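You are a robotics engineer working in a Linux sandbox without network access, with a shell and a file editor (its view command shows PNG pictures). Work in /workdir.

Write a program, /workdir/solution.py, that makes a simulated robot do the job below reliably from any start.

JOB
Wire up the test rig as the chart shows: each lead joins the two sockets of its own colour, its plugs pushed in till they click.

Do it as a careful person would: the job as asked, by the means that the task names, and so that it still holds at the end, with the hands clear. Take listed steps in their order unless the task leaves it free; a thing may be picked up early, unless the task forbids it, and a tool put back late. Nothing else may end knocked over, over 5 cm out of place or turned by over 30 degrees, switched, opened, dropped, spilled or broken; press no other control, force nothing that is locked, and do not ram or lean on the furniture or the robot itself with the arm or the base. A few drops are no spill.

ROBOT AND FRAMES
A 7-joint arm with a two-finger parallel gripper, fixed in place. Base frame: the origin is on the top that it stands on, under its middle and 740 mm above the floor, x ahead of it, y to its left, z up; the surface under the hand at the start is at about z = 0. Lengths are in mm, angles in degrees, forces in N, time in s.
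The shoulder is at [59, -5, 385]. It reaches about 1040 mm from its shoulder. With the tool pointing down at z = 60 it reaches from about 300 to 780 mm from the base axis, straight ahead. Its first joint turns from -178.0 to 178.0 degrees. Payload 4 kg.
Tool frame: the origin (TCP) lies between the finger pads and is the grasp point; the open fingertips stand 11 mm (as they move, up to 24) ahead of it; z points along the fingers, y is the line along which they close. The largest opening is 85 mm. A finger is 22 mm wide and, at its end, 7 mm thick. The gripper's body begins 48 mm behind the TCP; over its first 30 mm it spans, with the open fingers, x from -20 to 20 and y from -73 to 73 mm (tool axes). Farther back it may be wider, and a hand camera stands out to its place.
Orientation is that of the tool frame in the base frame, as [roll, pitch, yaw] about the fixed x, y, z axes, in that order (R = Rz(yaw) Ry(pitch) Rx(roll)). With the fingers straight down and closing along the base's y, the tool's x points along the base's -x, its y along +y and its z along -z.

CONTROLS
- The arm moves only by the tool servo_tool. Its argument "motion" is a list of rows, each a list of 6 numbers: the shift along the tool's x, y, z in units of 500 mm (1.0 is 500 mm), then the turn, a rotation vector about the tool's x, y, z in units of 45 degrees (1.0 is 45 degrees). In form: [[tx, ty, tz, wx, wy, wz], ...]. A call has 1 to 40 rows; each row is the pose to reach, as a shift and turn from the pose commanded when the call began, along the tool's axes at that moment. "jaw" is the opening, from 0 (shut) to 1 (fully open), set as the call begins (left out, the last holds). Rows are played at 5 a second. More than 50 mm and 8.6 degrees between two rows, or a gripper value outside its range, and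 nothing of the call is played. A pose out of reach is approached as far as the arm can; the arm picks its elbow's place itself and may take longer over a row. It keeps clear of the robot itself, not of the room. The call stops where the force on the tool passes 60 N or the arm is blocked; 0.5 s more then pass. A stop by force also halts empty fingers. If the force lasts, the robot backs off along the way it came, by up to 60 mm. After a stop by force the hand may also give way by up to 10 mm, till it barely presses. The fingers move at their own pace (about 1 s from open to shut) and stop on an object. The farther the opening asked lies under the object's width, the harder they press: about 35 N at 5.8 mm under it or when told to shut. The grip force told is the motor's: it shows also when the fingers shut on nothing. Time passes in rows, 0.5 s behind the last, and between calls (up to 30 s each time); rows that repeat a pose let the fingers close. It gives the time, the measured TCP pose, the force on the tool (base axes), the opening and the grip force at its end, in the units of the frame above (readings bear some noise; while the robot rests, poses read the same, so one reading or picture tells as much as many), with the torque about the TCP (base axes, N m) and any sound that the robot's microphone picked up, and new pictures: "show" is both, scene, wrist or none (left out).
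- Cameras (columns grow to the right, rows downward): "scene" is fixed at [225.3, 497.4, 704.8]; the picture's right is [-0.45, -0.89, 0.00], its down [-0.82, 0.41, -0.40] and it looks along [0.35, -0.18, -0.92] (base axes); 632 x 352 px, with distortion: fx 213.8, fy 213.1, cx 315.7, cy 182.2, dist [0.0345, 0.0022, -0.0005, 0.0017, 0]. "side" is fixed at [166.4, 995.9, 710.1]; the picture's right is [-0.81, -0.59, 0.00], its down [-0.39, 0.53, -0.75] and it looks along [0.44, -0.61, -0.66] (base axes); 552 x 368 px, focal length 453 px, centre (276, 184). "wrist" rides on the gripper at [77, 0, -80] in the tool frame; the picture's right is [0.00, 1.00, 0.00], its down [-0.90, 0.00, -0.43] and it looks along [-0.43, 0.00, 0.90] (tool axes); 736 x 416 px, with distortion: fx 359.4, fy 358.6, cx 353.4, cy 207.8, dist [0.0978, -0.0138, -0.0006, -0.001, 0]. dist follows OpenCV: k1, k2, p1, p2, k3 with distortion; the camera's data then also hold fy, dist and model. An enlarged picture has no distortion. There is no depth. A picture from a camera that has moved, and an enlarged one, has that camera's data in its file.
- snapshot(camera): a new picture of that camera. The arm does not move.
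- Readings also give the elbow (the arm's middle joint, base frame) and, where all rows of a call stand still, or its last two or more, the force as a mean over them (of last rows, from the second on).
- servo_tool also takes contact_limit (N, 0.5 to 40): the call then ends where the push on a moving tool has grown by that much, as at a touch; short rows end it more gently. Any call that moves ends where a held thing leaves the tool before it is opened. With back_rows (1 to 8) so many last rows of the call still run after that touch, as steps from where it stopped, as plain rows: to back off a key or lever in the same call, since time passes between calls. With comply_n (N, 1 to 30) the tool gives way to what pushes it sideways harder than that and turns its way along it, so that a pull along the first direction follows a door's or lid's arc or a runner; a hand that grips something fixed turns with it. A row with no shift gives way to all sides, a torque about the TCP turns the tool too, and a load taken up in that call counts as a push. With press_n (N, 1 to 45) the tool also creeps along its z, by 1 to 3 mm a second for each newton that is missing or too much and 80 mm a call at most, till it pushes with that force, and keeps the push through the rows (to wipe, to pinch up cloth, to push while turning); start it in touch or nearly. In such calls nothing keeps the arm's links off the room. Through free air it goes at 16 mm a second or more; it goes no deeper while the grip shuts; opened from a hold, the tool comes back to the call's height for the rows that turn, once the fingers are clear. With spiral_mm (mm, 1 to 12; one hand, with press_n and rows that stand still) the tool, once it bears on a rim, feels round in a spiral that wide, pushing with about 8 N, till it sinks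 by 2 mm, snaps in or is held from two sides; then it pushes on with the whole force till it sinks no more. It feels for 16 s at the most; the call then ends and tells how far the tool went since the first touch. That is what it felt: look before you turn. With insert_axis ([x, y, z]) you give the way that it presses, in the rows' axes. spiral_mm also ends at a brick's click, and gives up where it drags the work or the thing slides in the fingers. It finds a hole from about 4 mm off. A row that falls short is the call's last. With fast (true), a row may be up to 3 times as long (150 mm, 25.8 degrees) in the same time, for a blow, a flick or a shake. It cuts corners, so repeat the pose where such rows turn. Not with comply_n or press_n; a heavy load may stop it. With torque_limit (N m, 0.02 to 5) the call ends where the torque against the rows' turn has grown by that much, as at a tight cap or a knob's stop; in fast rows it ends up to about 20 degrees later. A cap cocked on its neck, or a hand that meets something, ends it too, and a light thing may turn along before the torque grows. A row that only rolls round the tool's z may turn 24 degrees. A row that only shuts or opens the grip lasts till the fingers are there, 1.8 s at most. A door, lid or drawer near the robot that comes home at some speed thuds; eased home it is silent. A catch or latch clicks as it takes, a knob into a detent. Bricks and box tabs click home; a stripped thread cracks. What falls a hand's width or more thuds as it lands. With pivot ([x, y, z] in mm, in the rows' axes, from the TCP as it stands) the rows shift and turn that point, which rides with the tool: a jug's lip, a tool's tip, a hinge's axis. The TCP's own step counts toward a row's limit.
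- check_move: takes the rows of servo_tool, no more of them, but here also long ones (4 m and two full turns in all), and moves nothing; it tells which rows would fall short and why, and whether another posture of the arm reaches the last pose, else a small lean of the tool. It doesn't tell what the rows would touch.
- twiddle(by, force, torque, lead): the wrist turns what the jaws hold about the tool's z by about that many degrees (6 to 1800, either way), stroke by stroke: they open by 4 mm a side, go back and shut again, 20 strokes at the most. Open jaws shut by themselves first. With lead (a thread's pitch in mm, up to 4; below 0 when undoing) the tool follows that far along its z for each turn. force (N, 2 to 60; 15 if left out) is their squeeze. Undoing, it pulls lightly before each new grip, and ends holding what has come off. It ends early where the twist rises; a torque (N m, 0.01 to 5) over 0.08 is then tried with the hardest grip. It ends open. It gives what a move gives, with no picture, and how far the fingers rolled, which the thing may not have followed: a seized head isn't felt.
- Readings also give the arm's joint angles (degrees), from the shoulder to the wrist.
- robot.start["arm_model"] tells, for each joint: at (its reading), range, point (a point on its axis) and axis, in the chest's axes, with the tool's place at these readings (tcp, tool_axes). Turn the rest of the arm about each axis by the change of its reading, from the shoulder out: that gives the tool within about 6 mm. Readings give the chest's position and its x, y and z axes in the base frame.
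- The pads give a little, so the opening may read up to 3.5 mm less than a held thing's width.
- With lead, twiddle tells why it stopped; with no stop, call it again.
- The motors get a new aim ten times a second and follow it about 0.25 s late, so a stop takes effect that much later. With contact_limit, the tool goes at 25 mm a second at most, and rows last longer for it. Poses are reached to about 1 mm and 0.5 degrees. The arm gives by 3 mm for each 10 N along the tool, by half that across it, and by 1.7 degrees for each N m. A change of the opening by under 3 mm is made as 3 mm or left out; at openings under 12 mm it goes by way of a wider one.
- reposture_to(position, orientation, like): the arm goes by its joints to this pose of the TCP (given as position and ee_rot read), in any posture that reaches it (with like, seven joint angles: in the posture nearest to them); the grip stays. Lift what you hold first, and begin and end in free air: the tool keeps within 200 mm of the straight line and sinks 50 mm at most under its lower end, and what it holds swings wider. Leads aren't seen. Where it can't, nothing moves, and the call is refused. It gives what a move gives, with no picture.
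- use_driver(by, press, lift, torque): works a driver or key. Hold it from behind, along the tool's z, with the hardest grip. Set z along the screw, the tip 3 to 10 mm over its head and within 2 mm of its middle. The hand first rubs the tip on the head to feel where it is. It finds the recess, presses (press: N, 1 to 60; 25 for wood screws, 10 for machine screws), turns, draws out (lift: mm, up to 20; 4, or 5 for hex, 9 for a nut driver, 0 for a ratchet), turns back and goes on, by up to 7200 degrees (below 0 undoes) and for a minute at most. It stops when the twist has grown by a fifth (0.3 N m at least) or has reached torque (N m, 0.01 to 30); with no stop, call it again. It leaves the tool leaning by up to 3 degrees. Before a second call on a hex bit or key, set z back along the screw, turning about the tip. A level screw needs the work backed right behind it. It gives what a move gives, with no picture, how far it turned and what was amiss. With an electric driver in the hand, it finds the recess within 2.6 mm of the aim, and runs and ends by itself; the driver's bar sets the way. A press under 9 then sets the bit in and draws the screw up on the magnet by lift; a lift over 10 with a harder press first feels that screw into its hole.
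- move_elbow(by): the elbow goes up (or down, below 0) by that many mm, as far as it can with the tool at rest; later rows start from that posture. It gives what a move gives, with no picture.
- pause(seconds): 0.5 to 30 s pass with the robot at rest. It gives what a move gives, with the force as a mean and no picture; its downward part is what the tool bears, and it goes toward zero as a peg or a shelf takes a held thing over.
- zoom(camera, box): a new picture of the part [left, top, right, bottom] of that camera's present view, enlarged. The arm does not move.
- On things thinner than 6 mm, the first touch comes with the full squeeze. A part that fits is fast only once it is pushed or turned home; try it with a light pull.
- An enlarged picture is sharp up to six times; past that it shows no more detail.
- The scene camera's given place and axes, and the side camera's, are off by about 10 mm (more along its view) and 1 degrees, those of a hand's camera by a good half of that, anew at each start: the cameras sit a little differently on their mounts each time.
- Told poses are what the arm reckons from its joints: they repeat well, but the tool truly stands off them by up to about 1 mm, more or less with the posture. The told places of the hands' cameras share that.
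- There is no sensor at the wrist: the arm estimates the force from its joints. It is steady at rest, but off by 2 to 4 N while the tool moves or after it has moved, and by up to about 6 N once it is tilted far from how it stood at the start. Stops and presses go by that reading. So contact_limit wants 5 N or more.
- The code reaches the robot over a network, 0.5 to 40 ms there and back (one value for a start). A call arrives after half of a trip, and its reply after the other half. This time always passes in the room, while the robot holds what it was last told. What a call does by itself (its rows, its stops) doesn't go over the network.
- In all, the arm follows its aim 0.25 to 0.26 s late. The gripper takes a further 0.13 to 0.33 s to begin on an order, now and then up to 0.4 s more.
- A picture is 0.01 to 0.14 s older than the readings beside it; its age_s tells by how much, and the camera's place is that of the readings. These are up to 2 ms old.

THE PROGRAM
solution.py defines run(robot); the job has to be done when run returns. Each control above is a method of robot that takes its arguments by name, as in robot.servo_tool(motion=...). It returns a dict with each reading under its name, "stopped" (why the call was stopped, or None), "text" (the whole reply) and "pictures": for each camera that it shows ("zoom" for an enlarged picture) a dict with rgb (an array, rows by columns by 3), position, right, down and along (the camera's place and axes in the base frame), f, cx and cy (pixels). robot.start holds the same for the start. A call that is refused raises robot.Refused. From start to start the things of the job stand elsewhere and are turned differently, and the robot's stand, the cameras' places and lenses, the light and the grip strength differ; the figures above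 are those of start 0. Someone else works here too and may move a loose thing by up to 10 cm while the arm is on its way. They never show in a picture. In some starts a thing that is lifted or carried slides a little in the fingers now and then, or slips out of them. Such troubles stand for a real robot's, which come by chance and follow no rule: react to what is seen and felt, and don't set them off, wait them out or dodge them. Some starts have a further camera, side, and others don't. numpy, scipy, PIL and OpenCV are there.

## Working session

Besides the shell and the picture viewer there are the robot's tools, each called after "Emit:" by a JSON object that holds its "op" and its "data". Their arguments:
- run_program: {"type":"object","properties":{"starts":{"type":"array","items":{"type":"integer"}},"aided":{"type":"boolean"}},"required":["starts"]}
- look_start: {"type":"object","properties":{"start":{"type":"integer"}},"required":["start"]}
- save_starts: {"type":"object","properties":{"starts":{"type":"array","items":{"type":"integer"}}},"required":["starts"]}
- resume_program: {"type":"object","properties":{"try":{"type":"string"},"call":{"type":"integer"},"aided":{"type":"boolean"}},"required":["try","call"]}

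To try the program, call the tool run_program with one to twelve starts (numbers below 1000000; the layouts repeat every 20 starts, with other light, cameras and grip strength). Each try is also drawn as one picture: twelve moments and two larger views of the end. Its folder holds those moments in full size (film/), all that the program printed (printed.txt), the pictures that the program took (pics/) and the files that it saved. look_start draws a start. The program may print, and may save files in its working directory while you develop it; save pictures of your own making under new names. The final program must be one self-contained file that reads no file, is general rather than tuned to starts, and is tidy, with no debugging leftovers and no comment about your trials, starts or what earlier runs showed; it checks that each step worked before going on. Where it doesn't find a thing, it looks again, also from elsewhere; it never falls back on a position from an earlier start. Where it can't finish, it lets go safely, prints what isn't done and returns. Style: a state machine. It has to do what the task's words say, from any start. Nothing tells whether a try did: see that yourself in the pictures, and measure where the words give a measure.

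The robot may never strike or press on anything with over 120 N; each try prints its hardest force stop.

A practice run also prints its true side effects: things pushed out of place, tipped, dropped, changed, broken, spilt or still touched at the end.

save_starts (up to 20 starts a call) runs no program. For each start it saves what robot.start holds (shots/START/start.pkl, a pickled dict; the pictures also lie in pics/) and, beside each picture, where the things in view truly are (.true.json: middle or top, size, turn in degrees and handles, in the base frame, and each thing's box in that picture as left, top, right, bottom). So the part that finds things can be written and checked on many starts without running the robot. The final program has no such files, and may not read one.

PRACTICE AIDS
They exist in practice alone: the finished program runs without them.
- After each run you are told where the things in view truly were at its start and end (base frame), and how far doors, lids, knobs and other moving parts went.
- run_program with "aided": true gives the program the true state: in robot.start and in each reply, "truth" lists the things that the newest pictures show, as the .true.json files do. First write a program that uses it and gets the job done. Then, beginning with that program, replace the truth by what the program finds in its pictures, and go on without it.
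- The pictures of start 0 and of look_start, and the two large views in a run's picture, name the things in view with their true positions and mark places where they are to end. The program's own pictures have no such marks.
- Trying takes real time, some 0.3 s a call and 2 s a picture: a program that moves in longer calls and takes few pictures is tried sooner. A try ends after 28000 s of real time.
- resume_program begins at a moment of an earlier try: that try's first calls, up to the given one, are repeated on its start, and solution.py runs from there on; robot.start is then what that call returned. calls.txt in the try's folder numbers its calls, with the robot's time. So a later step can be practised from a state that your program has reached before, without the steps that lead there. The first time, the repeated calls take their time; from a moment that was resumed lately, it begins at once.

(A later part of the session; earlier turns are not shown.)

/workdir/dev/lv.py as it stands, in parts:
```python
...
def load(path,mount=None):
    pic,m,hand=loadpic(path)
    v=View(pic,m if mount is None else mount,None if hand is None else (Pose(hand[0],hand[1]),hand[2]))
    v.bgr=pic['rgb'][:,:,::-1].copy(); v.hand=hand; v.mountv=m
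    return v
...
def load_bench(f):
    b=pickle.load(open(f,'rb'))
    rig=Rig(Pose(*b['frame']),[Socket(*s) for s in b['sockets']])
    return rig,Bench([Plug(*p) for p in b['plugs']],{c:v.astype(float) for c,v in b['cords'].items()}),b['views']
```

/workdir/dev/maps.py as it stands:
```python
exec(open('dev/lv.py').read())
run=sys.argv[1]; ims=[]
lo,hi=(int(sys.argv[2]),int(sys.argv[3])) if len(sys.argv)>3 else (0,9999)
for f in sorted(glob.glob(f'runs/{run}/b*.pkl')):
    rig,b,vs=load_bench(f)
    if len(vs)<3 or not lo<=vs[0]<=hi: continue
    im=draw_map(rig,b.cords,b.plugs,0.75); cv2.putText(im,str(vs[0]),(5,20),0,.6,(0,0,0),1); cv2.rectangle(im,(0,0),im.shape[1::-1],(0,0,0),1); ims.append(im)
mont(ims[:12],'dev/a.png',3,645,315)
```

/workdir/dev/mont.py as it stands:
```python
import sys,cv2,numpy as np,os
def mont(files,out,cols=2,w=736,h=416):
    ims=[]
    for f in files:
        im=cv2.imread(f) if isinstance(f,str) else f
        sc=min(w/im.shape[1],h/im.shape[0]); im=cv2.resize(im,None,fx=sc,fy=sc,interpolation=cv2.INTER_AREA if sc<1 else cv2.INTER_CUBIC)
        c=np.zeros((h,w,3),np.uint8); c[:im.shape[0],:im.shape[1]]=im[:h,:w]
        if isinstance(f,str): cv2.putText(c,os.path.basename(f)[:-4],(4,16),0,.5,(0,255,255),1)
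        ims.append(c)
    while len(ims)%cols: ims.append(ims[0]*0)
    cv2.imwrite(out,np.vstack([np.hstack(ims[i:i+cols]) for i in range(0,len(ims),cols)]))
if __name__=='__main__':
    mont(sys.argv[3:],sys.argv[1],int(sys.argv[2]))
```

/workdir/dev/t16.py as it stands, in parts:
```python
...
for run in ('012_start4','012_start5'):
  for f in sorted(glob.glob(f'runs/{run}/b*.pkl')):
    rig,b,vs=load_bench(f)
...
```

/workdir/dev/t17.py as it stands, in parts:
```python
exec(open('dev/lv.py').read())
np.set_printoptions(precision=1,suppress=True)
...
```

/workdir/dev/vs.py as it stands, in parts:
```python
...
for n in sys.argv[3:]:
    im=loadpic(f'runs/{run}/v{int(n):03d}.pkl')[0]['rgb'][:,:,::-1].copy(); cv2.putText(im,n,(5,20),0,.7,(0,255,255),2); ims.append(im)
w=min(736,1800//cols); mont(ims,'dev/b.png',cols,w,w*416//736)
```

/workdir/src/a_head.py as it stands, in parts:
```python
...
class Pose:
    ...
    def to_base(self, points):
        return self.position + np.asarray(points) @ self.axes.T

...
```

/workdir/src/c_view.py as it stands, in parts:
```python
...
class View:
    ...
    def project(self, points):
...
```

```bash
cd /workdir; cat > dev/lg.sh <<'EOF'
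#!/bin/bash
# lg.sh RUN from to : log of tasks from..to (1-based)
grep -v "bench \|seats\|options" /workdir/runs/$1/log.txt | sed 's/stopped in row/r/; s/plug in/in/; s/     */ /' | awk -v a=$2 -v b=$3 '/TASK/{c++} c>=a&&c<=b' | cut -c1-${4:-200}
EOF
chmod +x dev/lg.sh; dev/lg.sh 013_start9 3 13; python3 dev/maps.py 013_start9 20 400
```

```text
 TASK red[-57.2 109.4   6.4] h49 p1 sc1.00 park park [-15. 135.]
 plan_grip red[-56.7 109.1   6.4] h49 p1 sc1.00 park park [-15. 135.] cost 0.00 held [-5.   0.  19.3] lean -1 roll -0 ERR [-0.3 -0.   0.4] h0 p0
 plan_grip red[-56.7 109.    6.4] h49 p1 sc1.00 park park [-15. 135.] cost 0.00 held [-5.  -0.  19.3] lean -1 roll 0 ERR [-0.3 -0.2  0.4] h0 p0
[lay_down] call 113 t=143.9 v47 cpu 17
[look_over] call 116 t=149.1 v47 cpu 17
 TASK green[-82.6  24.4   6.4] h20 p1 sc1.00 in -> -22
 plan_grip green[-82.4  24.3   6.4] h20 p1 sc1.00 in -> -22 cost 3.87 held [-4.9  0.  21.9] lean 11 roll -0 ERR [-1.  -0.8  0.4] h-0 p0
 plan_grip green[-82.5  24.2   6.4] h20 p1 sc0.99 in -> -22 cost 3.87 held [-4.9 -0.  21.9] lean 11 roll 0 ERR [-1.1 -1.   0.4] h-0 p0
 fit_held_plug v56 [-4.3 -0.  22. ] p10.6 -> [-4.9  0.5 22. ] p10.2 sc0.96 TRUE [-3.5  1.  22.1] p11
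[lay_down] call 139 t=178.4 v56 cpu 22
[look_over] call 143 t=184.8 v56 cpu 22
 TASK green[-42.8  67.4   6.4] h31 p1 sc1.00 in -> -22
 plan_grip green[-42.4  66.6   6.4] h30 p1 sc1.00 in -> -22 cost 0.00 held [-5.  -0.  19.3] lean -1 roll -0 ERR [ 0.  -1.6 -1.6] h1 p5
 plan_grip green[-42.   66.7   6.4] h29 p1 sc1.00 in -> -22 cost 0.00 held [-5.  -0.  19.3] lean -1 roll 0 ERR [ 0.4 -1.4 -1.6] h-0 p5
 fit_held_plug v65 [-5.  -0.  19.5] p-1.4 -> [-6.7 -0.3 19.5] p-0.6 sc0.98 TRUE [-3.6 -0.  18.7] p4
 hole_offset v66 -0.22
 call 171 stop: r 14: LIMIT | heard None F[0.4, 2.0, -0.2] w12.4 at [-21.9  24.1  59.9]
 after probe: tip-socket [-0.1 -6.8  0.9] rot [179.7, 0.4, 90.1]
 call 172 stop: r 15: LIMIT | heard snap F[0.1, -3.2, 0.9] w12.4 at [-22.2  18.1  60.1]
 after push: tip-socket [ -0.2 -12.7   1. ] rot [179.6, 0.2, 90.5]
[look_over] call 174 t=226.1 v66 cpu 25
 TASK yellow[174.7  70.2   6.4] h-16 p1 sc1.00 in -> -160
 plan_grip yellow[175.2  70.    6.4] h-16 p1 sc1.00 in -> -160 cost 0.00 held [-5.  -0.  19.3] lean -1 roll 0 ERR [-0.4 -0.   0.4] h0 p0
 plan_grip yellow[175.4  70.1   6.4] h-16 p1 sc0.98 in -> -160 cost 0.00 held [-5.  -0.  19.3] lean -1 roll 0 ERR [-0.2  0.   0.4] h-0 p0
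 fit_held_plug v75 [-4.6 -0.  19.1] p-1.1 -> [-5.6  0.  19.1] p-1.2 sc1.00 TRUE [-4.   1.  18.9] p-1
 hole_offset v76 0.1
 call 205 stop: r 13: LIMIT | heard None F[0.1, 1.8, -0.6] w12.4 at [-159.9   23.8   59. ]
 after probe: tip-socket [ 0.2 -5.6  0.2] rot [179.8, -0.4, 90.2]
 call 206 stop: r 18: LIMIT | heard snap F[1.1, 1.2, 0.4] w12.4 at [-160.    18.2   59.3]
 after push: tip-socket [  0.3 -11.    0.1] rot [179.6, -1.1, 90.4]
[look_over] call 208 t=285.0 v76 cpu 29
 TASK yellow[ 80.8 122.3   6.4] h70 p1 sc0.99 in -> -66
 plan_grip yellow[ 81.1 122.2   6.4] h71 p1 sc0.98 in -> -66 cost 0.00 held [-5.  -0.  19.3] lean -1 roll 0 ERR [-0.5  0.1  0.4] h1 p0
 plan_grip yellow[ 81.6 122.3   6.4] h70 p1 sc0.95 in -> -66 cost 0.00 held [-5.  -0.  19.3] lean -1 roll -0 ERR [0.  0.2 0.4] h0 p0
 fit_held_plug v85 [-5.4 -0.  19.3] p-1.4 -> [-6.3 -0.1 19.3] p-1.4 sc1.00 TRUE [-5.2  0.5 19.4] p-1
 hole_offset v86 0.01
 call 236 stop: r 12: LIMIT | heard None F[-0.4, 0.6, 1.5] w12.4 at [-65.9  25.1  59.5]
 after probe: tip-socket [-0.1 -4.9  0.4] rot [179.8, -0.9, 90.1]
 call 237 stop: r 19: LIMIT | heard snap F[0.1, 0.6, 1.6] w12.4 at [-66.   19.4  59.5]
 after push: tip-socket [  0.2 -10.6   0.5] rot [179.6, -0.7, 90.6]
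[look_over] call 239 t=333.1 v86 cpu 33
 TASK red[ 38.  130.8   6.4] h54 p1 sc1.00 in -> 160
 plan_grip red[ 38.4 130.5   6.4] h55 p1 sc1.00 in -> 160 cost 0.00 held [-5.  -0.  19.3] lean -1 roll 0 ERR [-0.2 -0.6  0.4] h1 p0
 plan_grip red[ 38.8 130.7   6.4] h54 p1 sc1.00 in -> 160 cost 0.00 held [-5.   0.  19.3] lean -1 roll 0 ERR [ 0.2 -0.4  0.4] h0 p0
 fit_held_plug v95 [-5.1 -0.  18.9] p-1.3 -> [-5.7 -0.6 18.9] p-1.3 sc1.00 TRUE [-4.7  0.1 19. ] p-1
 hole_offset v96 0.05
 call 267 stop: r 13: LIMIT | heard None F[0.3, 0.8, 0.6] w12.4 at [160.   24.9  58.7]
 after probe: tip-socket [-0.7 -4.7  0.2] rot [179.9, -0.3, 90.2]
 call 268 stop: r 18: LIMIT | heard snap F[-1.0, 1.3, 0.5] w12.4 at [160.   18.8  58.9]
 after push: tip-socket [ -0.4 -10.7   0.2] rot [179.5, -0.8, 90.5]
[look_over] call 270 t=380.3 v96 cpu 37
 TASK blue[-230.8  152.4    6.4] h-9 p1 sc1.00 in -> 260
 plan_grip blue[-230.8  151.9    6.4] h-9 p1 sc1.00 in -> 260 cost 0.00 held [-5.   0.  19.3] lean -1 roll 0 ERR [-0.4 -0.3  0.4] h-0 p0
 plan_grip blue[-230.9  151.9    6.4] h-9 p1 sc0.98 in -> 260 cost 0.00 held [-5.   0.  19.3] lean -1 roll 0 ERR [-0.5 -0.3  0.4] h-0 p0
 fit_held_plug v105 [-4.3  0.  19.4] p-1.3 -> [-8.  -0.5 19.4] p-1.3 sc1.00 TRUE [-7.5  0.3 19.3] p-2
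 hole_offset v106 0.08
 call 300 stop: r 12: LIMIT | heard None F[-1.2, 1.2, -1.0] w12.4 at [257.4  27.7  58.4]
 after probe: tip-socket [-0.2 -4.1 -0.6] rot [171.8, -0.5, 90.5]
 call 301 stop: r 20: LIMIT | heard snap F[0.5, 0.7, 0.0] w12.4 at [257.   21.   58.9]
 after push: tip-socket [ -0.4 -10.8  -0.1] rot [171.4, -0.5, 90.7]
[look_over] call 303 t=442.2 v106 cpu 41
 TASK blue[ 17.9 151.5   6.4] h-50 p1 sc1.00 in -> 22
 plan_grip blue[ 17.9 151.2   6.4] h-50 p1 sc1.00 in -> 22 cost 2.81 held [-8.   2.5 19.2] lean -1 roll 0 ERR [-0.7  0.1  0.4] h0 p0
 plan_grip blue[ 17.7 151.4   6.4] h-50 p1 sc1.00 in -> 22 cost 2.63 held [-8.   2.5 19.2] lean -1 roll 0 ERR [-0.9  0.2  0.4] h0 p0
 call 322 stop: r 11: LIMIT | heard None F[-1.8, 2.5, 1.1] w22.4 at [ 22.2 160.   36. ]
[look_over] call 324 t=466.5 v114 cpu 45
 TASK blue[ 24.3 148.    6.4] h-83 p1 sc1.00 in -> 22
 plan_grip blue[ 24.4 147.8   6.4] h-83 p1 sc1.00 in -> 22 cost 2.20 held [-5.   0.  19.3] lean -1 roll 0 ERR [-0.2 -0.3  0.4] h1 p0
 plan_grip blue[ 23.9 148.    6.4] h-83 p1 sc1.00 in -> 22 cost 2.23 held [-5.  -0.  19.3] lean -1 roll 0 ERR [-0.7 -0.1  0.4] h1 p0
 fit_held_plug v123 [-5.1 -0.  18. ] p-1.7 -> [-6.2 -0.3 18. ] p-1.6 sc0.98 TRUE [-4.8  0.9 17. ] p-1
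 hole_offset v124 None
 call 352 stop: r 11: LIMIT | heard None F[1.3, 2.0, -0.4] w12.4 at [22.2 25.4 57.4]
 after probe: tip-socket [-0.2 -4.4 -0.3] rot [179.5, -1.1, 89.9]
 call 353 stop: r 16: LIMIT | heard None F[-0.7, 1.2, 0.0] w12.4 at [21.7 21.2 57.3]
 after push: tip-socket [-0.2 -8.6 -0.4] rot [179.3, -1.1, 90.8]
[look_over] call 355 t=511.9 v124 cpu 49
[verify] call 364 t=519.6 v128 cpu 52
 measure_seating [129, 130, 131, 132, 133] r160:0.3/-1 y-66:0.0/-1 g-22:0.8/-2 b22:3.2/2 b260:-0.3/2 y-160:-0.0/-0 g-260:-0.1/1
 measure_seating [134, 135, 136] r160:-0.3/2 y-66:0.3/0 g-22:0.5/-0 b22:2.9/4 b260:-0.6/5 y-160:0.2/-0
 plan_grip blue[21.8 16.9 38.7] h1 p4 sc0.00 press home -> 22 cost 5.35 held [-2.  -2.5 21.9] lean 3 roll -10 ERR [-0.8 -0.3 -0.3] h0 p1
 call 386 stop: r 16: LIMIT | heard snap F[1.0, 1.3, 0.6] w12.4 at [21.6 15.8 62.5]
 after push: tip-socket [ -0.  -10.6   0.6] rot [179.4, 2.4, 90.7]
[look_over] call 388 t=549.8 v136 cpu 55
 TASK red[108. 125.   2.] h-83 p-0 sc0.00 haul park [ 60. 180.]
[look_over] call 403 t=565.5 v143 cpu 59
 TASK None
[look_over] call 412 t=573.8 v147 cpu 62
```

View /workdir/dev/a.png

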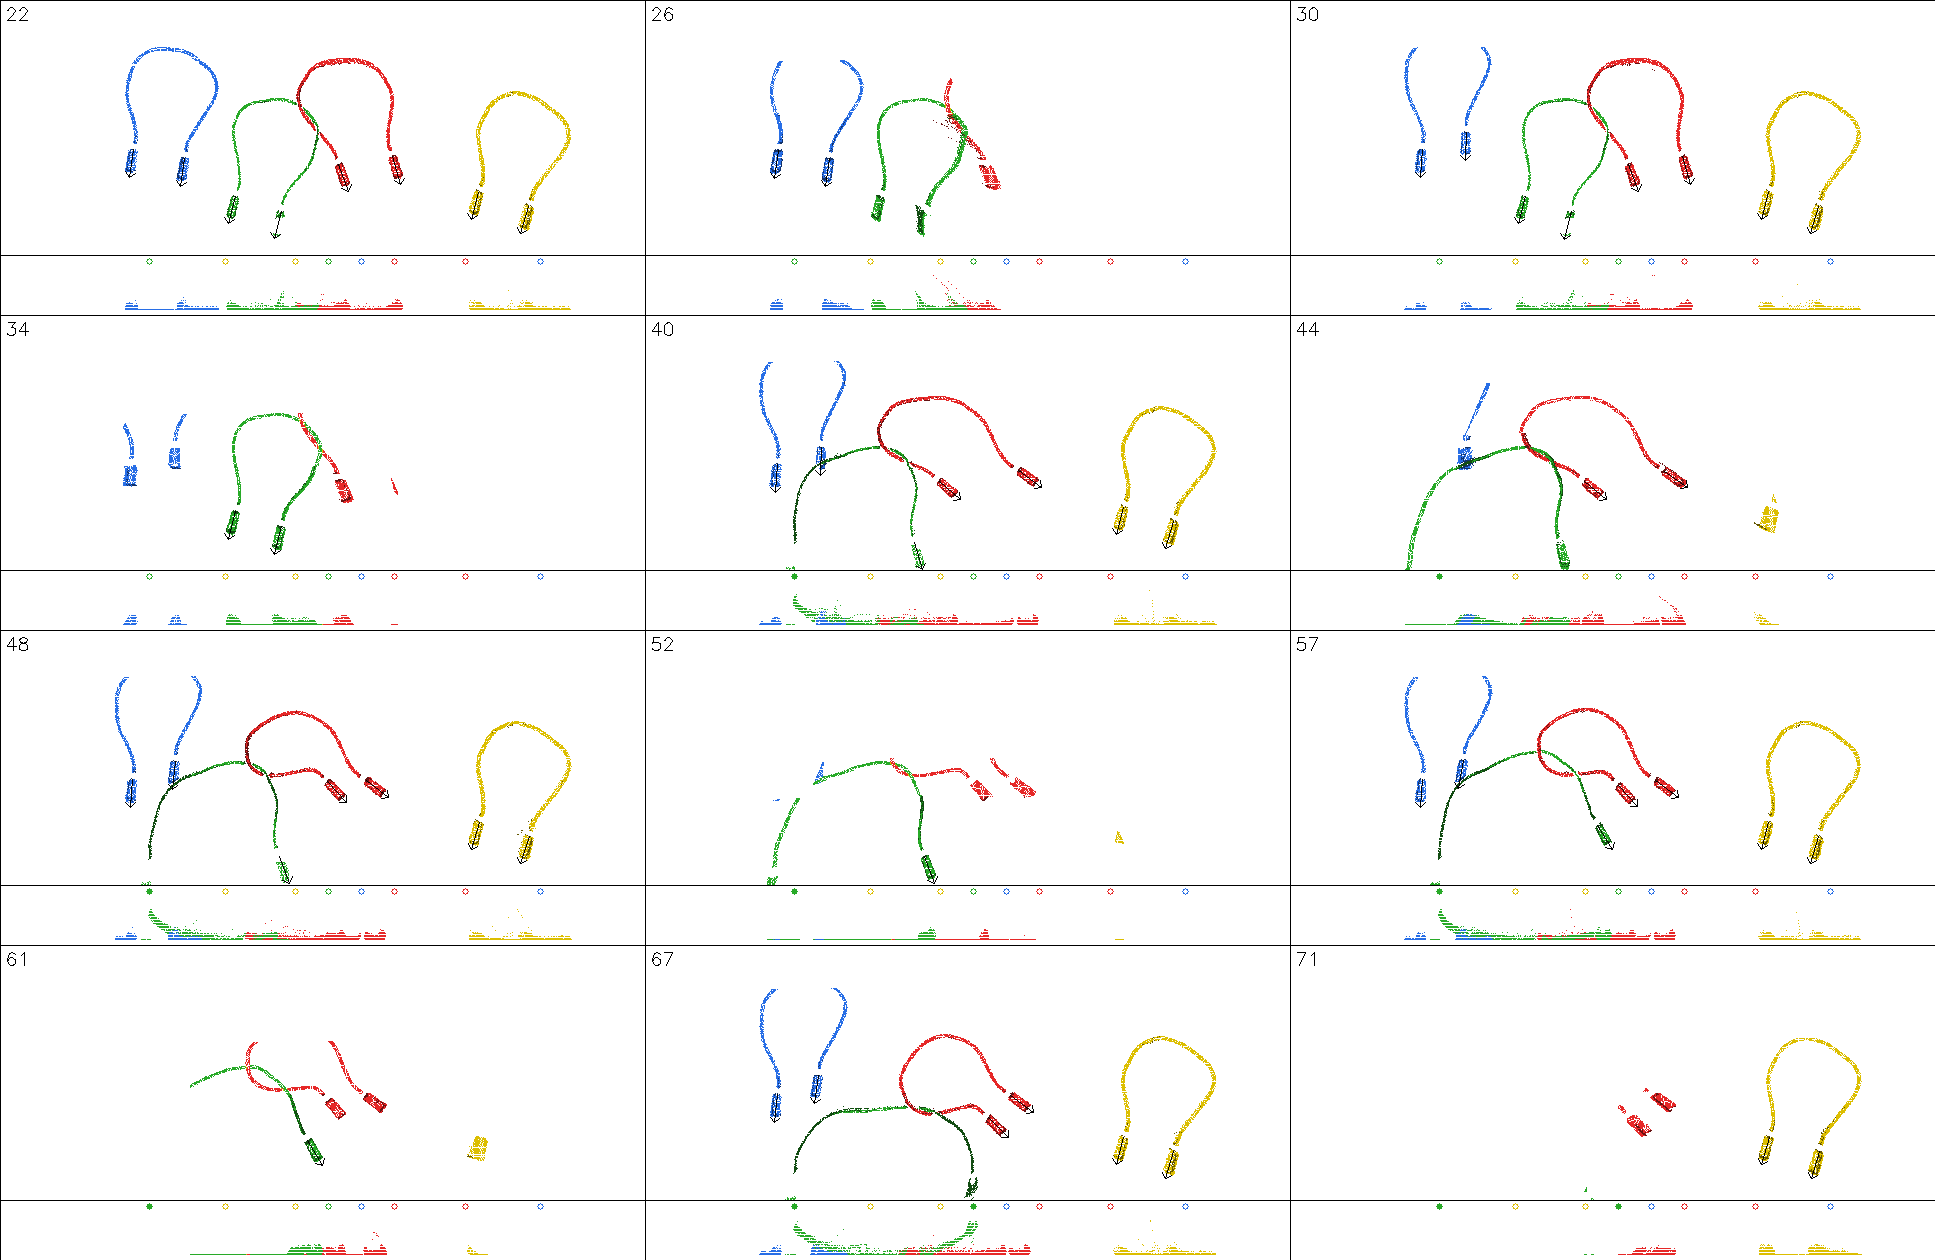

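```bash
cd /workdir && sed -i 's/len(vs)<3/len(vs)<4/' dev/maps.py && python3 dev/maps.py 013_start9 70 400; dev/lg.sh 013_start9 13 60 170 | grep -v "look_over\|hole_off\|after probe"
```

```text
 TASK None
 TASK red[123.2 124.7   2. ] h-99 p-0 sc0.00 haul park [ 60. 180.]
 TASK red[106.1 125.4   2. ] h-80 p-0 sc0.00 haul park [ 60. 180.]
 TASK red[102.6 124.    2. ] h-77 p-0 sc0.00 haul park [ 60. 180.]
 TASK red[124.4 124.3   2. ] h-99 p-0 sc0.00 haul park [ 60. 180.]
 TASK red[105.7 125.2   2. ] h-79 p-0 sc0.00 haul park [ 60. 180.]
 TASK red[ 99.9 123.7   2. ] h-74 p-0 sc0.00 haul park [ 60. 180.]
 TASK red[121.9 124.6   2. ] h-99 p-0 sc0.00 haul park [ 60. 180.]
 plan_grip red[ 99.2 122.4   2. ] h-72 p-0 sc0.00 haul park [ 60. 180.] cost 1.48 held [-5.  -0.  21.3] lean -1 roll 0 ERR [-61.4 108.3 -38. ] h-72 p-0
 call 522 stop: r 13: LIMIT | heard None F[-3.3, -2.5, -0.4] w3.2 at [136.6 128.9  55.1]
[lay_down] call 522 t=710.9 v196 cpu 94
 call 523 stop: r 8: LIMIT | heard None F[-1.0, -2.4, -0.8] w3.2 at [122.6 140.7  67.8]
 call 527 stop: None | heard pop F[-0.7, -1.4, -1.9] w22.4 at [121.  143.3 150.1]
[verify] call 535 t=726.0 v200 cpu 96
 measure_seating [201, 202, 203, 204, 205] y-66:0.0/-1 g-22:0.7/-1 b22:3.1/-3 b260:-0.3/2 y-160:0.1/-1 g-260:-0.1/1
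 measure_seating [206, 207, 208] y-66:0.2/1 g-22:0.5/0 b22:2.6/-1 b260:-0.3/5 y-160:-0.6/2
 plan_grip blue[23.2 16.6 40.2] h-4 p-1 sc0.00 press home -> 22 cost 0.29 held [-5.   0.  19.6] lean 3 roll 0 ERR [-0.4 -0.6  0.2] h0 p-0
 call 558 stop: r 16: LIMIT | heard None F[-0.4, 2.4, 0.9] w12.8 at [22.  18.3 60.3]
 after push: tip-socket [  0.3 -10.3  -0.1] rot [179.7, 2.2, 90.7]
[verify] call 569 t=764.7 v212 cpu 100
 measure_seating [213, 214, 215, 216, 217] y-66:-0.1/-1 g-22:0.9/-1 b22:0.3/-2 b260:0.3/0 y-160:-0.0/-0 g-260:-0.4/2
 TASK red[138.4 131.7   9.9] h37 p7 sc1.00 in -> 160
 plan_grip red[138.5 131.5  10. ] h38 p5 sc1.00 in -> 160 cost 1.08 held [-5.   0.  19.3] lean -1 roll 0 ERR [-0.1 -0.6  0. ] h1 p2
 plan_grip red[138.5 131.6  10. ] h37 p5 sc1.00 in -> 160 cost 1.07 held [-5.  -0.  19.3] lean -1 roll 0 ERR [-0.1 -0.5  0. ] h0 p2
 fit_held_plug v222 [-5.4  0.  19.3] p-1.5 -> [-6.3 -0.2 19.3] p-1.1 sc1.00 TRUE [-5.8  0.4 18.9] p1
 call 598 stop: r 11: LIMIT | heard None F[-0.5, 1.9, 0.0] w12.4 at [160.2  26.2  59.8]
 call 599 stop: r 19: LIMIT | heard snap F[-1.5, 2.2, -0.5] w12.4 at [159.9  19.8  59.6]
 after push: tip-socket [ -0.1 -10.5   0.7] rot [179.5, -0.1, 90.5]
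 TASK red[137.3 138.5   2. ] h-64 p-0 sc0.00 haul park [ 60. 180.]
 plan_grip red[135.5 137.3   2. ] h-65 p-0 sc0.00 haul park [ 60. 180.] cost 3.88 held [-5.   2.5 21.3] lean -1 roll 0 ERR [-25.  123.2 -38. ] h-65 p-0
 call 622 stop: None | heard pop F[-0.2, -0.1, -0.4] w2.8 at [ 35.4 173.6  66.1]
[lay_down] call 622 t=842.9 v230 cpu 107
 call 623 stop: r 11: LIMIT | heard None F[-0.2, 1.5, 1.2] w2.8 at [ 36.2 174.   24.4]
[verify] call 634 t=855.7 v234 cpu 110
 measure_seating [235, 236, 237, 238, 239] y-66:-0.1/-1 g-22:0.7/0 b22:0.2/-2 b260:-0.3/2 y-160:-0.1/-0 g-260:-0.2/2
 TASK red[106.9  68.2   6.4] h24 p1 sc0.99 in -> 160
 plan_grip red[107.   68.    6.4] h25 p1 sc1.00 in -> 160 cost 0.00 held [-5.  -0.  19.3] lean -1 roll -0 ERR [-0.6 -1.1 -0.6] h1 p4
 plan_grip red[107.3  67.9   6.4] h25 p1 sc1.00 in -> 160 cost 0.00 held [-5.  -0.  19.3] lean -1 roll 0 ERR [-0.3 -1.2 -0.6] h1 p4
 fit_held_plug v244 [-5.3 -0.  19.4] p-1.4 -> [-6.2 -0.2 19.4] p-0.7 sc1.00 TRUE [-4.1  0.1 17.7] p4
 call 663 stop: r 13: LIMIT | heard None F[0.0, 1.5, 0.3] w12.4 at [160.3  24.2  59.2]
 call 664 stop: r 19: LIMIT | heard snap F[-0.1, 2.1, 0.4] w12.4 at [159.6  18.8  59. ]
 after push: tip-socket [ -0.2 -11.5   0.2] rot [179.6, 0.4, 90.9]
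 TASK red[136.2 139.1   2. ] h-60 p-0 sc0.00 haul park [ 60. 180.]
 plan_grip red[134.8 137.8   2. ] h-60 p-0 sc0.00 haul park [ 60. 180.] cost 4.01 held [-5.   2.5 21.3] lean -1 roll 0 ERR [-25.7 123.7 -39. ] h-60 p2
 call 687 stop: r 6: LIMIT | heard None F[0.6, -4.4, 0.9] w3.2 at [104.4 156.   61.4]
[lay_down] call 687 t=930.6 v252 cpu 118
 call 688 stop: None | heard pop F[-1.1, -0.1, -0.8] w3.2 at [104.4 188.5  87.9]
[verify] call 702 t=948.2 v256 cpu 120
 measure_seating [257, 258, 259, 260, 261] y-66:-0.0/-1 g-22:0.5/2 b22:-0.1/-1 b260:0.2/-0 y-160:0.1/-1 g-260:0.1/-0
 TASK red[120.5  59.4   6.4] h-2 p1 sc1.00 in -> 160
 plan_grip red[120.8  59.2   6.4] h-2 p1 sc1.00 in -> 160 cost 0.00 held [-5.   0.  19.3] lean -1 roll 0 ERR [-0.7 -0.9  0.4] h-0 p0
 plan_grip red[120.4  59.2   6.4] h-2 p1 sc0.98 in -> 160 cost 0.00 held [-5.  -0.  19.3] lean -1 roll 0 ERR [-1.2 -0.9  0.4] h-0 p0
 fit_held_plug v266 [-3.3 -0.  19.3] p-1.3 -> [-3.1 -0.4 19.3] p-1.5 sc1.00 TRUE [-2.2 -0.4 19.5] p-1
 call 731 stop: r 11: LIMIT | heard None F[-0.9, 1.0, -0.2] w12.8 at [160.3  22.6  59.2]
 call 732 stop: r 18: LIMIT | heard snap F[1.1, 2.7, 0.1] w12.8 at [159.7  16.8  59.4]
 after push: tip-socket [ -0.4 -10.1   0.3] rot [179.6, -0.9, 90.7]
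 TASK red[138.8 148.1   2. ] h-46 p-0 sc0.00 haul park [ 60. 180.]
 plan_grip red[136.4 145.6   2. ] h-47 p-0 sc0.00 haul park [ 60. 180.] cost 3.77 held [-2.   2.5 22.7] lean -9 roll 0 ERR [-24.2 131.6 -38. ] h-48 p-0
[lay_down] call 755 t=1025.0 v274 cpu 128
 TASK red[ 9.  86.8  2. ] h-79 p-0 sc0.00 haul park [ 60. 180.]
 plan_grip red[ 8.3 85.7  2. ] h-79 p-0 sc0.00 haul park [ 60. 180.] cost 2.87 held [-2.   2.5 22.7] lean -9 roll 0 ERR [ 38.7 -17.4  -4. ] h43 p-1
[lay_down] call 780 t=1065.0 v281 cpu 133
 TASK red[176.6 160.1   2. ] h-51 p-0 sc0.00 haul park [ 60. 180.]
 plan_grip red[174.8 157.7   2. ] h-50 p-0 sc0.00 haul park [ 60. 180.] cost 2.24 held [-4.9  2.5 22.2] lean -9 roll 0 ERR [ 15.2 140.6 -38. ] h-53 p-1
[lay_down] call 804 t=1104.7 v288 cpu 137
 call 805 stop: r 11: LIMIT | heard None F[0.9, -2.3, 0.2] w2.8 at [ 47.8 160.6  26.6]
 TASK red[142.6 147.8   6.4] h-164 p1 sc1.00 in -> 66
 plan_grip red[142.6 147.8   6.4] h-165 p1 sc1.00 in -> 66 cost 1.25 held [-2.   0.  19.5] lean 3 roll 0 ERR [-0.  -1.3 -0.6] h172 p3
 plan_grip red[142.7 149.7   6.4] h-165 p1 sc0.99 in -> 66 cost 0.90 held [-5.  -0.  19.3] lean -1 roll 0 ERR [ 0.1  0.6 -0.6] h173 p3
 fit_held_plug v297 [-5.   0.  21.1] p-1.1 -> [-6.7  0.1 21.1] p-0.6 sc1.00 TRUE [-5.7 -0.  20.6] p5
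 call 838 stop: r 11: LIMIT | heard None F[0.8, 2.2, -0.5] w12.4 at [66.1 26.5 61.9]
 call 839 stop: r 19: LIMIT | heard snap F[0.1, 2.8, 0.2] w12.4 at [65.8 20.1 61.5]
 after push: tip-socket [  0.3 -10.5   0.7] rot [179.2, -0.1, 90.5]
[verify] call 850 t=1169.9 v302 cpu 144
 measure_seating [303, 304, 305, 306, 307] r66:0.7/-4 r160:3.9/-3 y-66:0.1/-2 g-22:0.8/-0 b22:0.3/-2 b260:-0.1/1 y-160:0.1/-1 g-260:0.1/-0
 measure_seating [308, 309, 310] r66:1.1/-5 r160:3.4/-2 y-66:-0.3/5 g-22:-0.0/3 b22:-0.2/0 b260:0.0/2
 plan_grip red[159.3  17.4  40.5] h3 p-2 sc0.00 press home -> 160 cost 0.00 held [-5.  -0.  19.3] lean -1 roll 0 ERR [-0.3 -0.7 -0.5] h2 p0
 call 872 stop: r 16: LIMIT | heard None F[-0.3, 1.1, -1.1] w12.4 at [160.   17.9  60.1]
 after push: tip-socket [  0.2 -10.1  -0.1] rot [179.6, -1.9, 90.7]
[verify] call 883 t=1207.5 v314 cpu 149
 measure_seating [315, 316, 317, 318, 319] r66:0.8/-4 r160:0.5/-2 y-66:-0.2/-1 g-22:0.8/1 b22:0.2/-1 b260:0.5/-1 y-160:0.0/-0 g-260:-0.4/2
[finish] call 893 t=1217.1 v319 cpu 150
TRACE lo su, Bp_, G+, Rp_, G ap gr ca in la re, G+, Y+, Y+, R+, B+, B ap gr re, B+ ov ve, Bh ap gr pu re, Rc ap ov ch, Rc ap, Rc ap, Rc ap, Rc ap, Rc ap, Rc ap, Rc ap gr 
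```

View /workdir/dev/a.png

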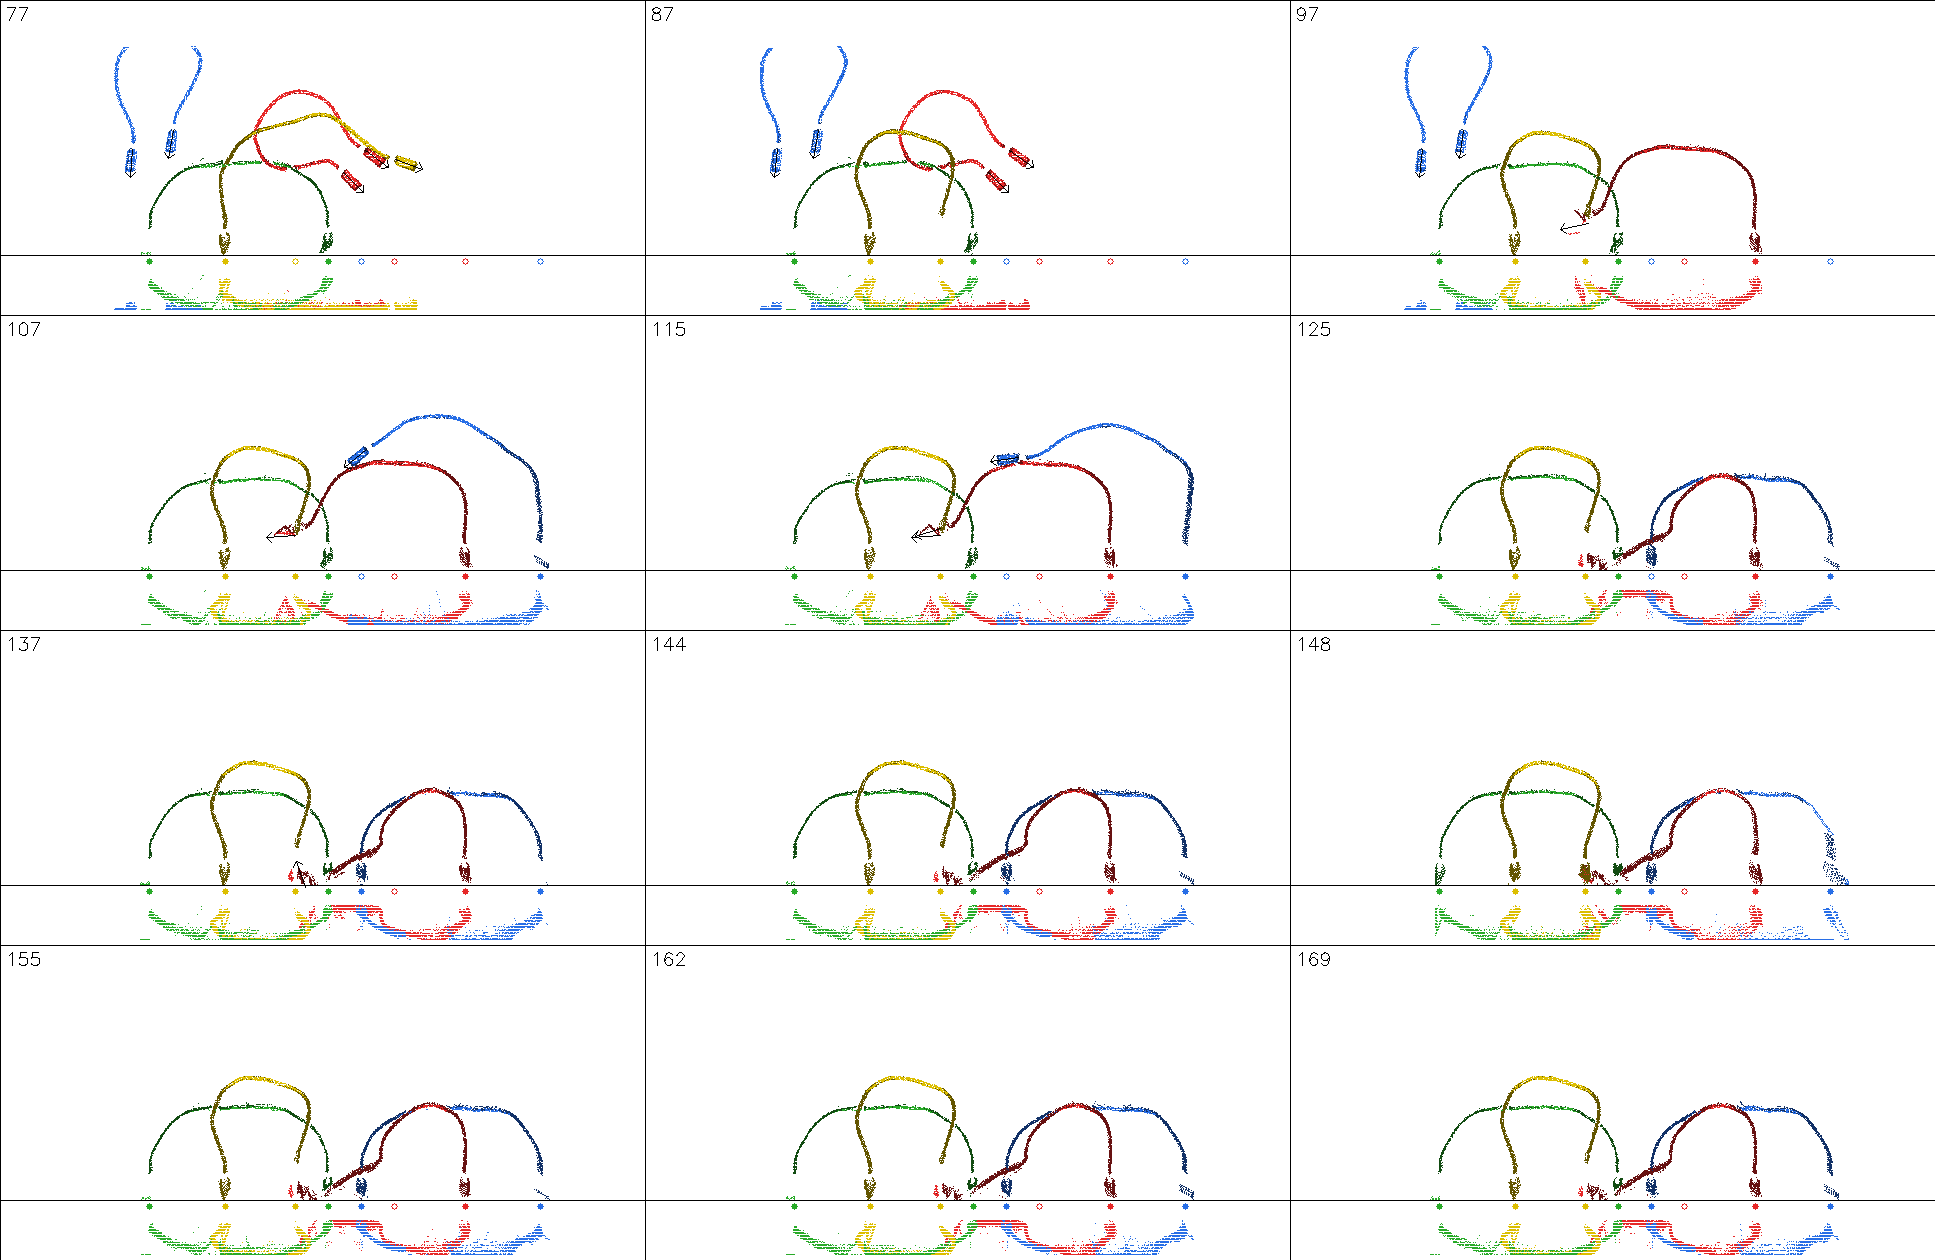

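```bash
cd /workdir && cat > dev/crop.py <<'EOF'
exec(open('dev/lv.py').read())
# crop.py RUN half  n:s:d ...
run=sys.argv[1]; half=float(sys.argv[2]); ims=[]
rig=load_bench(sorted(glob.glob(f'runs/{run}/b*.pkl'))[0])[0]
for a in sys.argv[3:]:
    n,s,d=map(float,a.split(':')); v=load(f'runs/{run}/v{int(n):03d}.pkl')
    g=np.linspace(-half,half,420); S,D=np.meshgrid(s+g,d-g)
    px=v.project(rig.frame.to_base(np.stack([S,D,np.full_like(S,4)],-1))).astype(np.float32)
    im=cv2.remap(v.bgr,px[...,0],px[...,1],cv2.INTER_CUBIC); cv2.putText(im,a,(5,20),0,.6,(0,255,255),2); ims.append(im)
mont(ims,'dev/b.png',min(4,len(ims)),420,420)
EOF
python3 dev/crop.py 013_start9 70 23:-50:170 24:-50:170 36:-50:170 41:-110:140 45:-110:140 46:-110:140 58:-90:130 68:-90:130
```

```text
(no output)
```

View /workdir/dev/b.png

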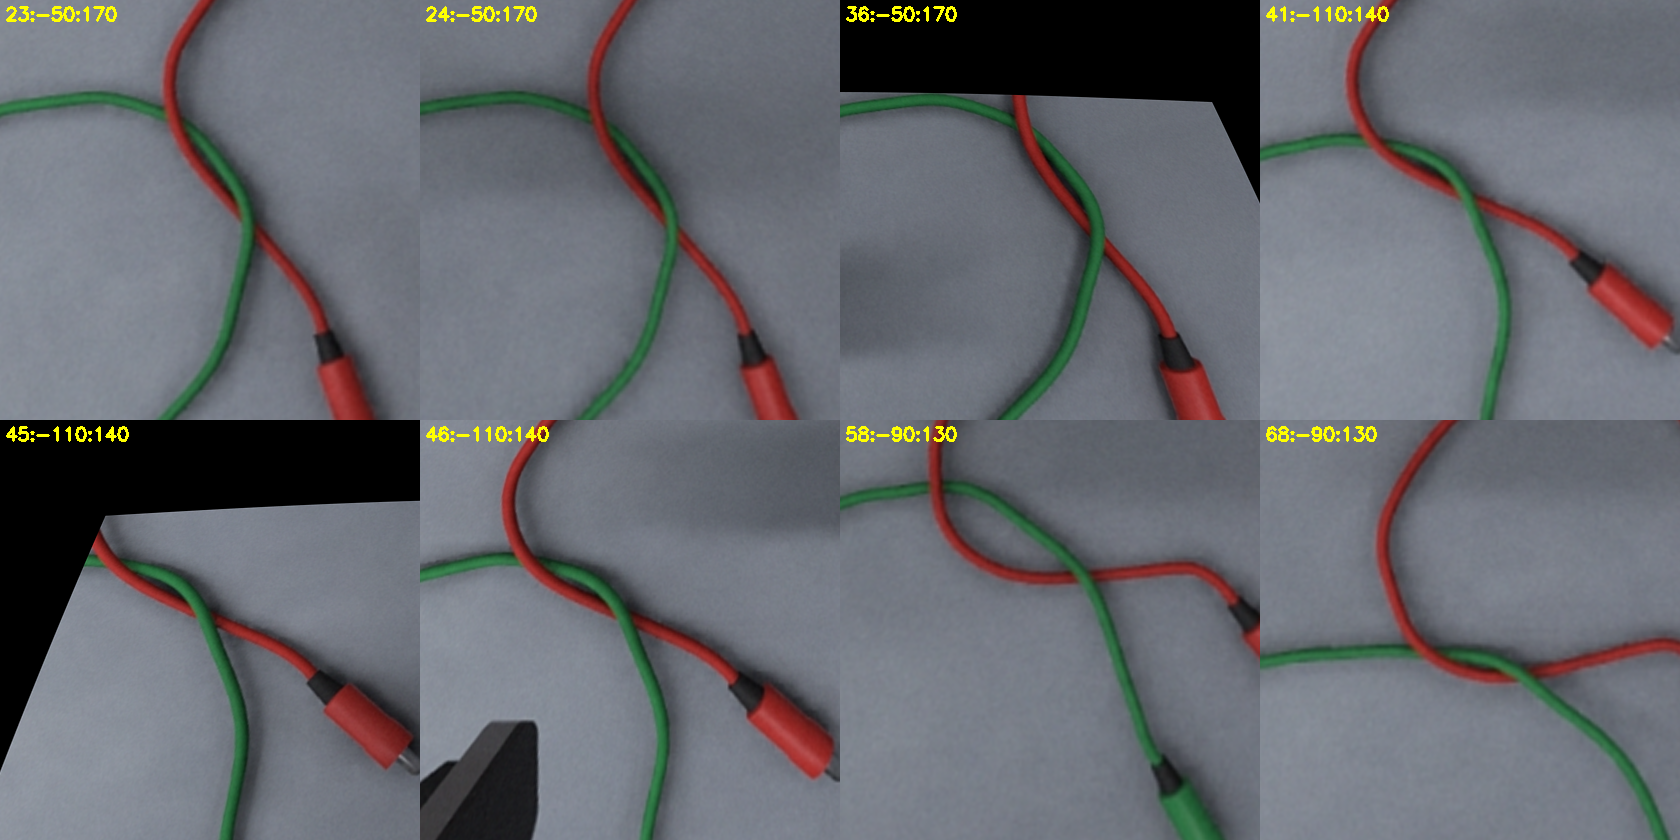

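```bash
cd /workdir && echo S3; dev/lg.sh 013_start3 4 4 | tail -n +3; echo S8; dev/lg.sh 013_start8 7 7 | tail -n +3; echo S7; dev/lg.sh 013_start7 10 10; echo S10; dev/lg.sh 013_start10 8 8; echo S6; dev/lg.sh 013_start6 8 8; python3 dev/maps.py 013_start6
```

```text
S3
 plan_grip blue[-36.6 163.1   6.4] h-92 p1 sc0.84 in -> 22 cost 2.31 held [-5.  -2.5 19.3] lean -1 roll 0 ERR [-2.2 -0.1 -1.6] h4 p8
 fit_held_plug v52 [-5.1 -0.  21. ] p-1.7 -> [-3.6 -0.  21. ] p-0.9 sc1.00 TRUE [-1.8  0.5 20. ] p4
 hole_offset v53 0.1
 call 148 stop: r 13: LIMIT | heard None F[-0.7, 1.8, -0.1] w12.7 at [21.9 21.7 61.3]
 after probe: tip-socket [ 0.2 -5.8  0.5] rot [179.9, -0.3, 90.2]
 call 149 stop: r 16: LIMIT | heard None F[-2.0, -4.2, 1.7] w12.7 at [21.3 16.2 61.4]
 after push: tip-socket [ -0.  -11.6   1. ] rot [179.6, 0.5, 90.7]
[look_over] call 151 t=236.7 v53 cpu 23
[verify] call 161 t=245.1 v57 cpu 26
 measure_seating [58, 59, 60, 61, 62] r66:-0.3/1 r160:-0.3/2 b260:-0.5/4 b22:4.9/-2
 measure_seating [63, 64, 65] r66:0.0/0 r160:-0.3/2 b260:-0.5/5 b22:4.7/-1
 plan_grip blue[23.2 18.8 40.5] h-4 p-1 sc0.00 press home -> 22 cost 0.00 held [-5.  -0.  19.3] lean -1 roll 0 ERR [-0.3 -0.4 -0.5] h-0 p-0
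 call 183 stop: r 17: LIMIT | heard snap F[0.2, 1.4, -0.4] w12.4 at [21.5 18.2 58.8]
 after push: tip-socket [  0.3 -10.   -0.2] rot [179.3, -1.2, 90.7]
[look_over] call 185 t=273.5 v65 cpu 27
S8
 plan_grip red[108.2  50.9   6.4] h38 p1 sc0.98 in -> 160 cost 0.85 held [-5.  -0.  20.8] lean 7 roll 0 ERR [0.2 1.2 0.4] h-0 p0
 fit_held_plug v78 [-5.1  0.  21.5] p6.7 -> [-5.2 -0.2 21.5] p6.6 sc1.00 TRUE [-6.1 -0.  21. ] p7
 hole_offset v79 -0.04
 call 229 stop: r 13: LIMIT | heard None F[-1.7, 0.2, 0.4] w12.3 at [159.8  27.5  60.2]
 after probe: tip-socket [-0.5 -4.6  0. ] rot [-179.8, 7.7, 90.1]
 call 230 stop: r 25: LIMIT | heard None F[0.4, 2.7, -0.3] w12.9 at [159.5  13.3  63.7]
 after push: tip-socket [ -0.3 -18.8   3.5] rot [179.5, 7.7, 90.5]
[look_over] call 232 t=333.3 v79 cpu 29
[verify] call 241 t=340.4 v83 cpu 30
 measure_seating [84, 85, 86, 87, 88] r160:5.4/2 g-22:0.6/-1 y-66:0.5/-2 y-160:0.5/-1 g-260:0.6/-2
 measure_seating [89, 90, 91] r160:4.9/4 g-22:-0.1/-0 y-66:-0.5/6
 plan_grip red[159.8  19.   38.8] h1 p4 sc0.00 press home -> 160 cost 0.00 held [-5.   0.  19.3] lean -1 roll 0 ERR [-0.2  1.3 -0.2] h1 p1
 call 263 stop: r 22: LIMIT | heard snap F[-0.2, 1.0, -1.2] w12.9 at [159.3  14.6  59.9]
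 after push: tip-socket [ -0.2 -14.3   0.8] rot [179.3, -1.3, 90.7]
[look_over] call 265 t=369.8 v91 cpu 32
S7
 TASK yellow[115.3 167.3   6.4] h81 p1 sc1.00 in -> -66
 plan_grip yellow[115.5 167.5   6.4] h81 p1 sc1.00 in -> -66 cost 1.65 held [-5.  -0.  19.3] lean -1 roll 0 ERR [0.5 0.5 0.4] h1 p0
 plan_grip yellow[116.2 167.4   6.4] h80 p1 sc1.00 in -> -66 cost 1.52 held [-5.  -0.  19.3] lean -1 roll 0 ERR [1.1 0.4 0.4] h0 p0
[look_over] call 320 t=453.9 v108 cpu 41
S10
 TASK yellow[113.6 168.1   6.4] h81 p1 sc1.00 in -> -66
 plan_grip yellow[113.8 168.4   6.4] h81 p1 sc1.00 in -> -66 cost 2.75 held [-5.  -0.  19.3] lean -1 roll 0 ERR [-0.3 -0.9  0.4] h1 p0
 plan_grip yellow[114.2 168.4   6.4] h80 p1 sc1.00 in -> -66 cost 2.70 held [-5.   0.  19.3] lean -1 roll 0 ERR [ 0.1 -1.   0.4] h1 p0
[look_over] call 266 t=372.7 v95 cpu 40
S6
 TASK yellow[ 78.6 121.9   6.4] h77 p1 sc1.00 in -> -66
 plan_grip yellow[ 79.  121.9   6.4] h77 p1 sc1.00 in -> -66 cost 0.30 held [-5.  -2.5 19.3] lean -1 roll -0 ERR [ 0.3 -0.2  0.4] h0 p0
 plan_grip yellow[ 79.1 122.    6.4] h77 p1 sc0.97 in -> -66 cost 0.28 held [-5.  -2.5 19.3] lean -1 roll 0 ERR [ 0.4 -0.   0.4] h0 p0
 call 258 stop: r 8: LIMIT | heard None F[3.9, -2.7, -0.3] w12.4 at [-15.7  96.7  81. ]
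[lay_down] call 258 t=366.5 v89 cpu 36
[look_over] call 262 t=374.2 v89 cpu 36
 call 263 stop: None | heard pop F[-0.2, -0.4, 0.2] w22.0 at [ 12.1 109.5 149.5]
[verify] call 271 t=381.8 v93 cpu 39
 measure_seating [94, 95, 96, 97, 98] r160:0.1/-0 g-22:0.3/-2 y-160:0.1/-1 g-260:0.1/1
```

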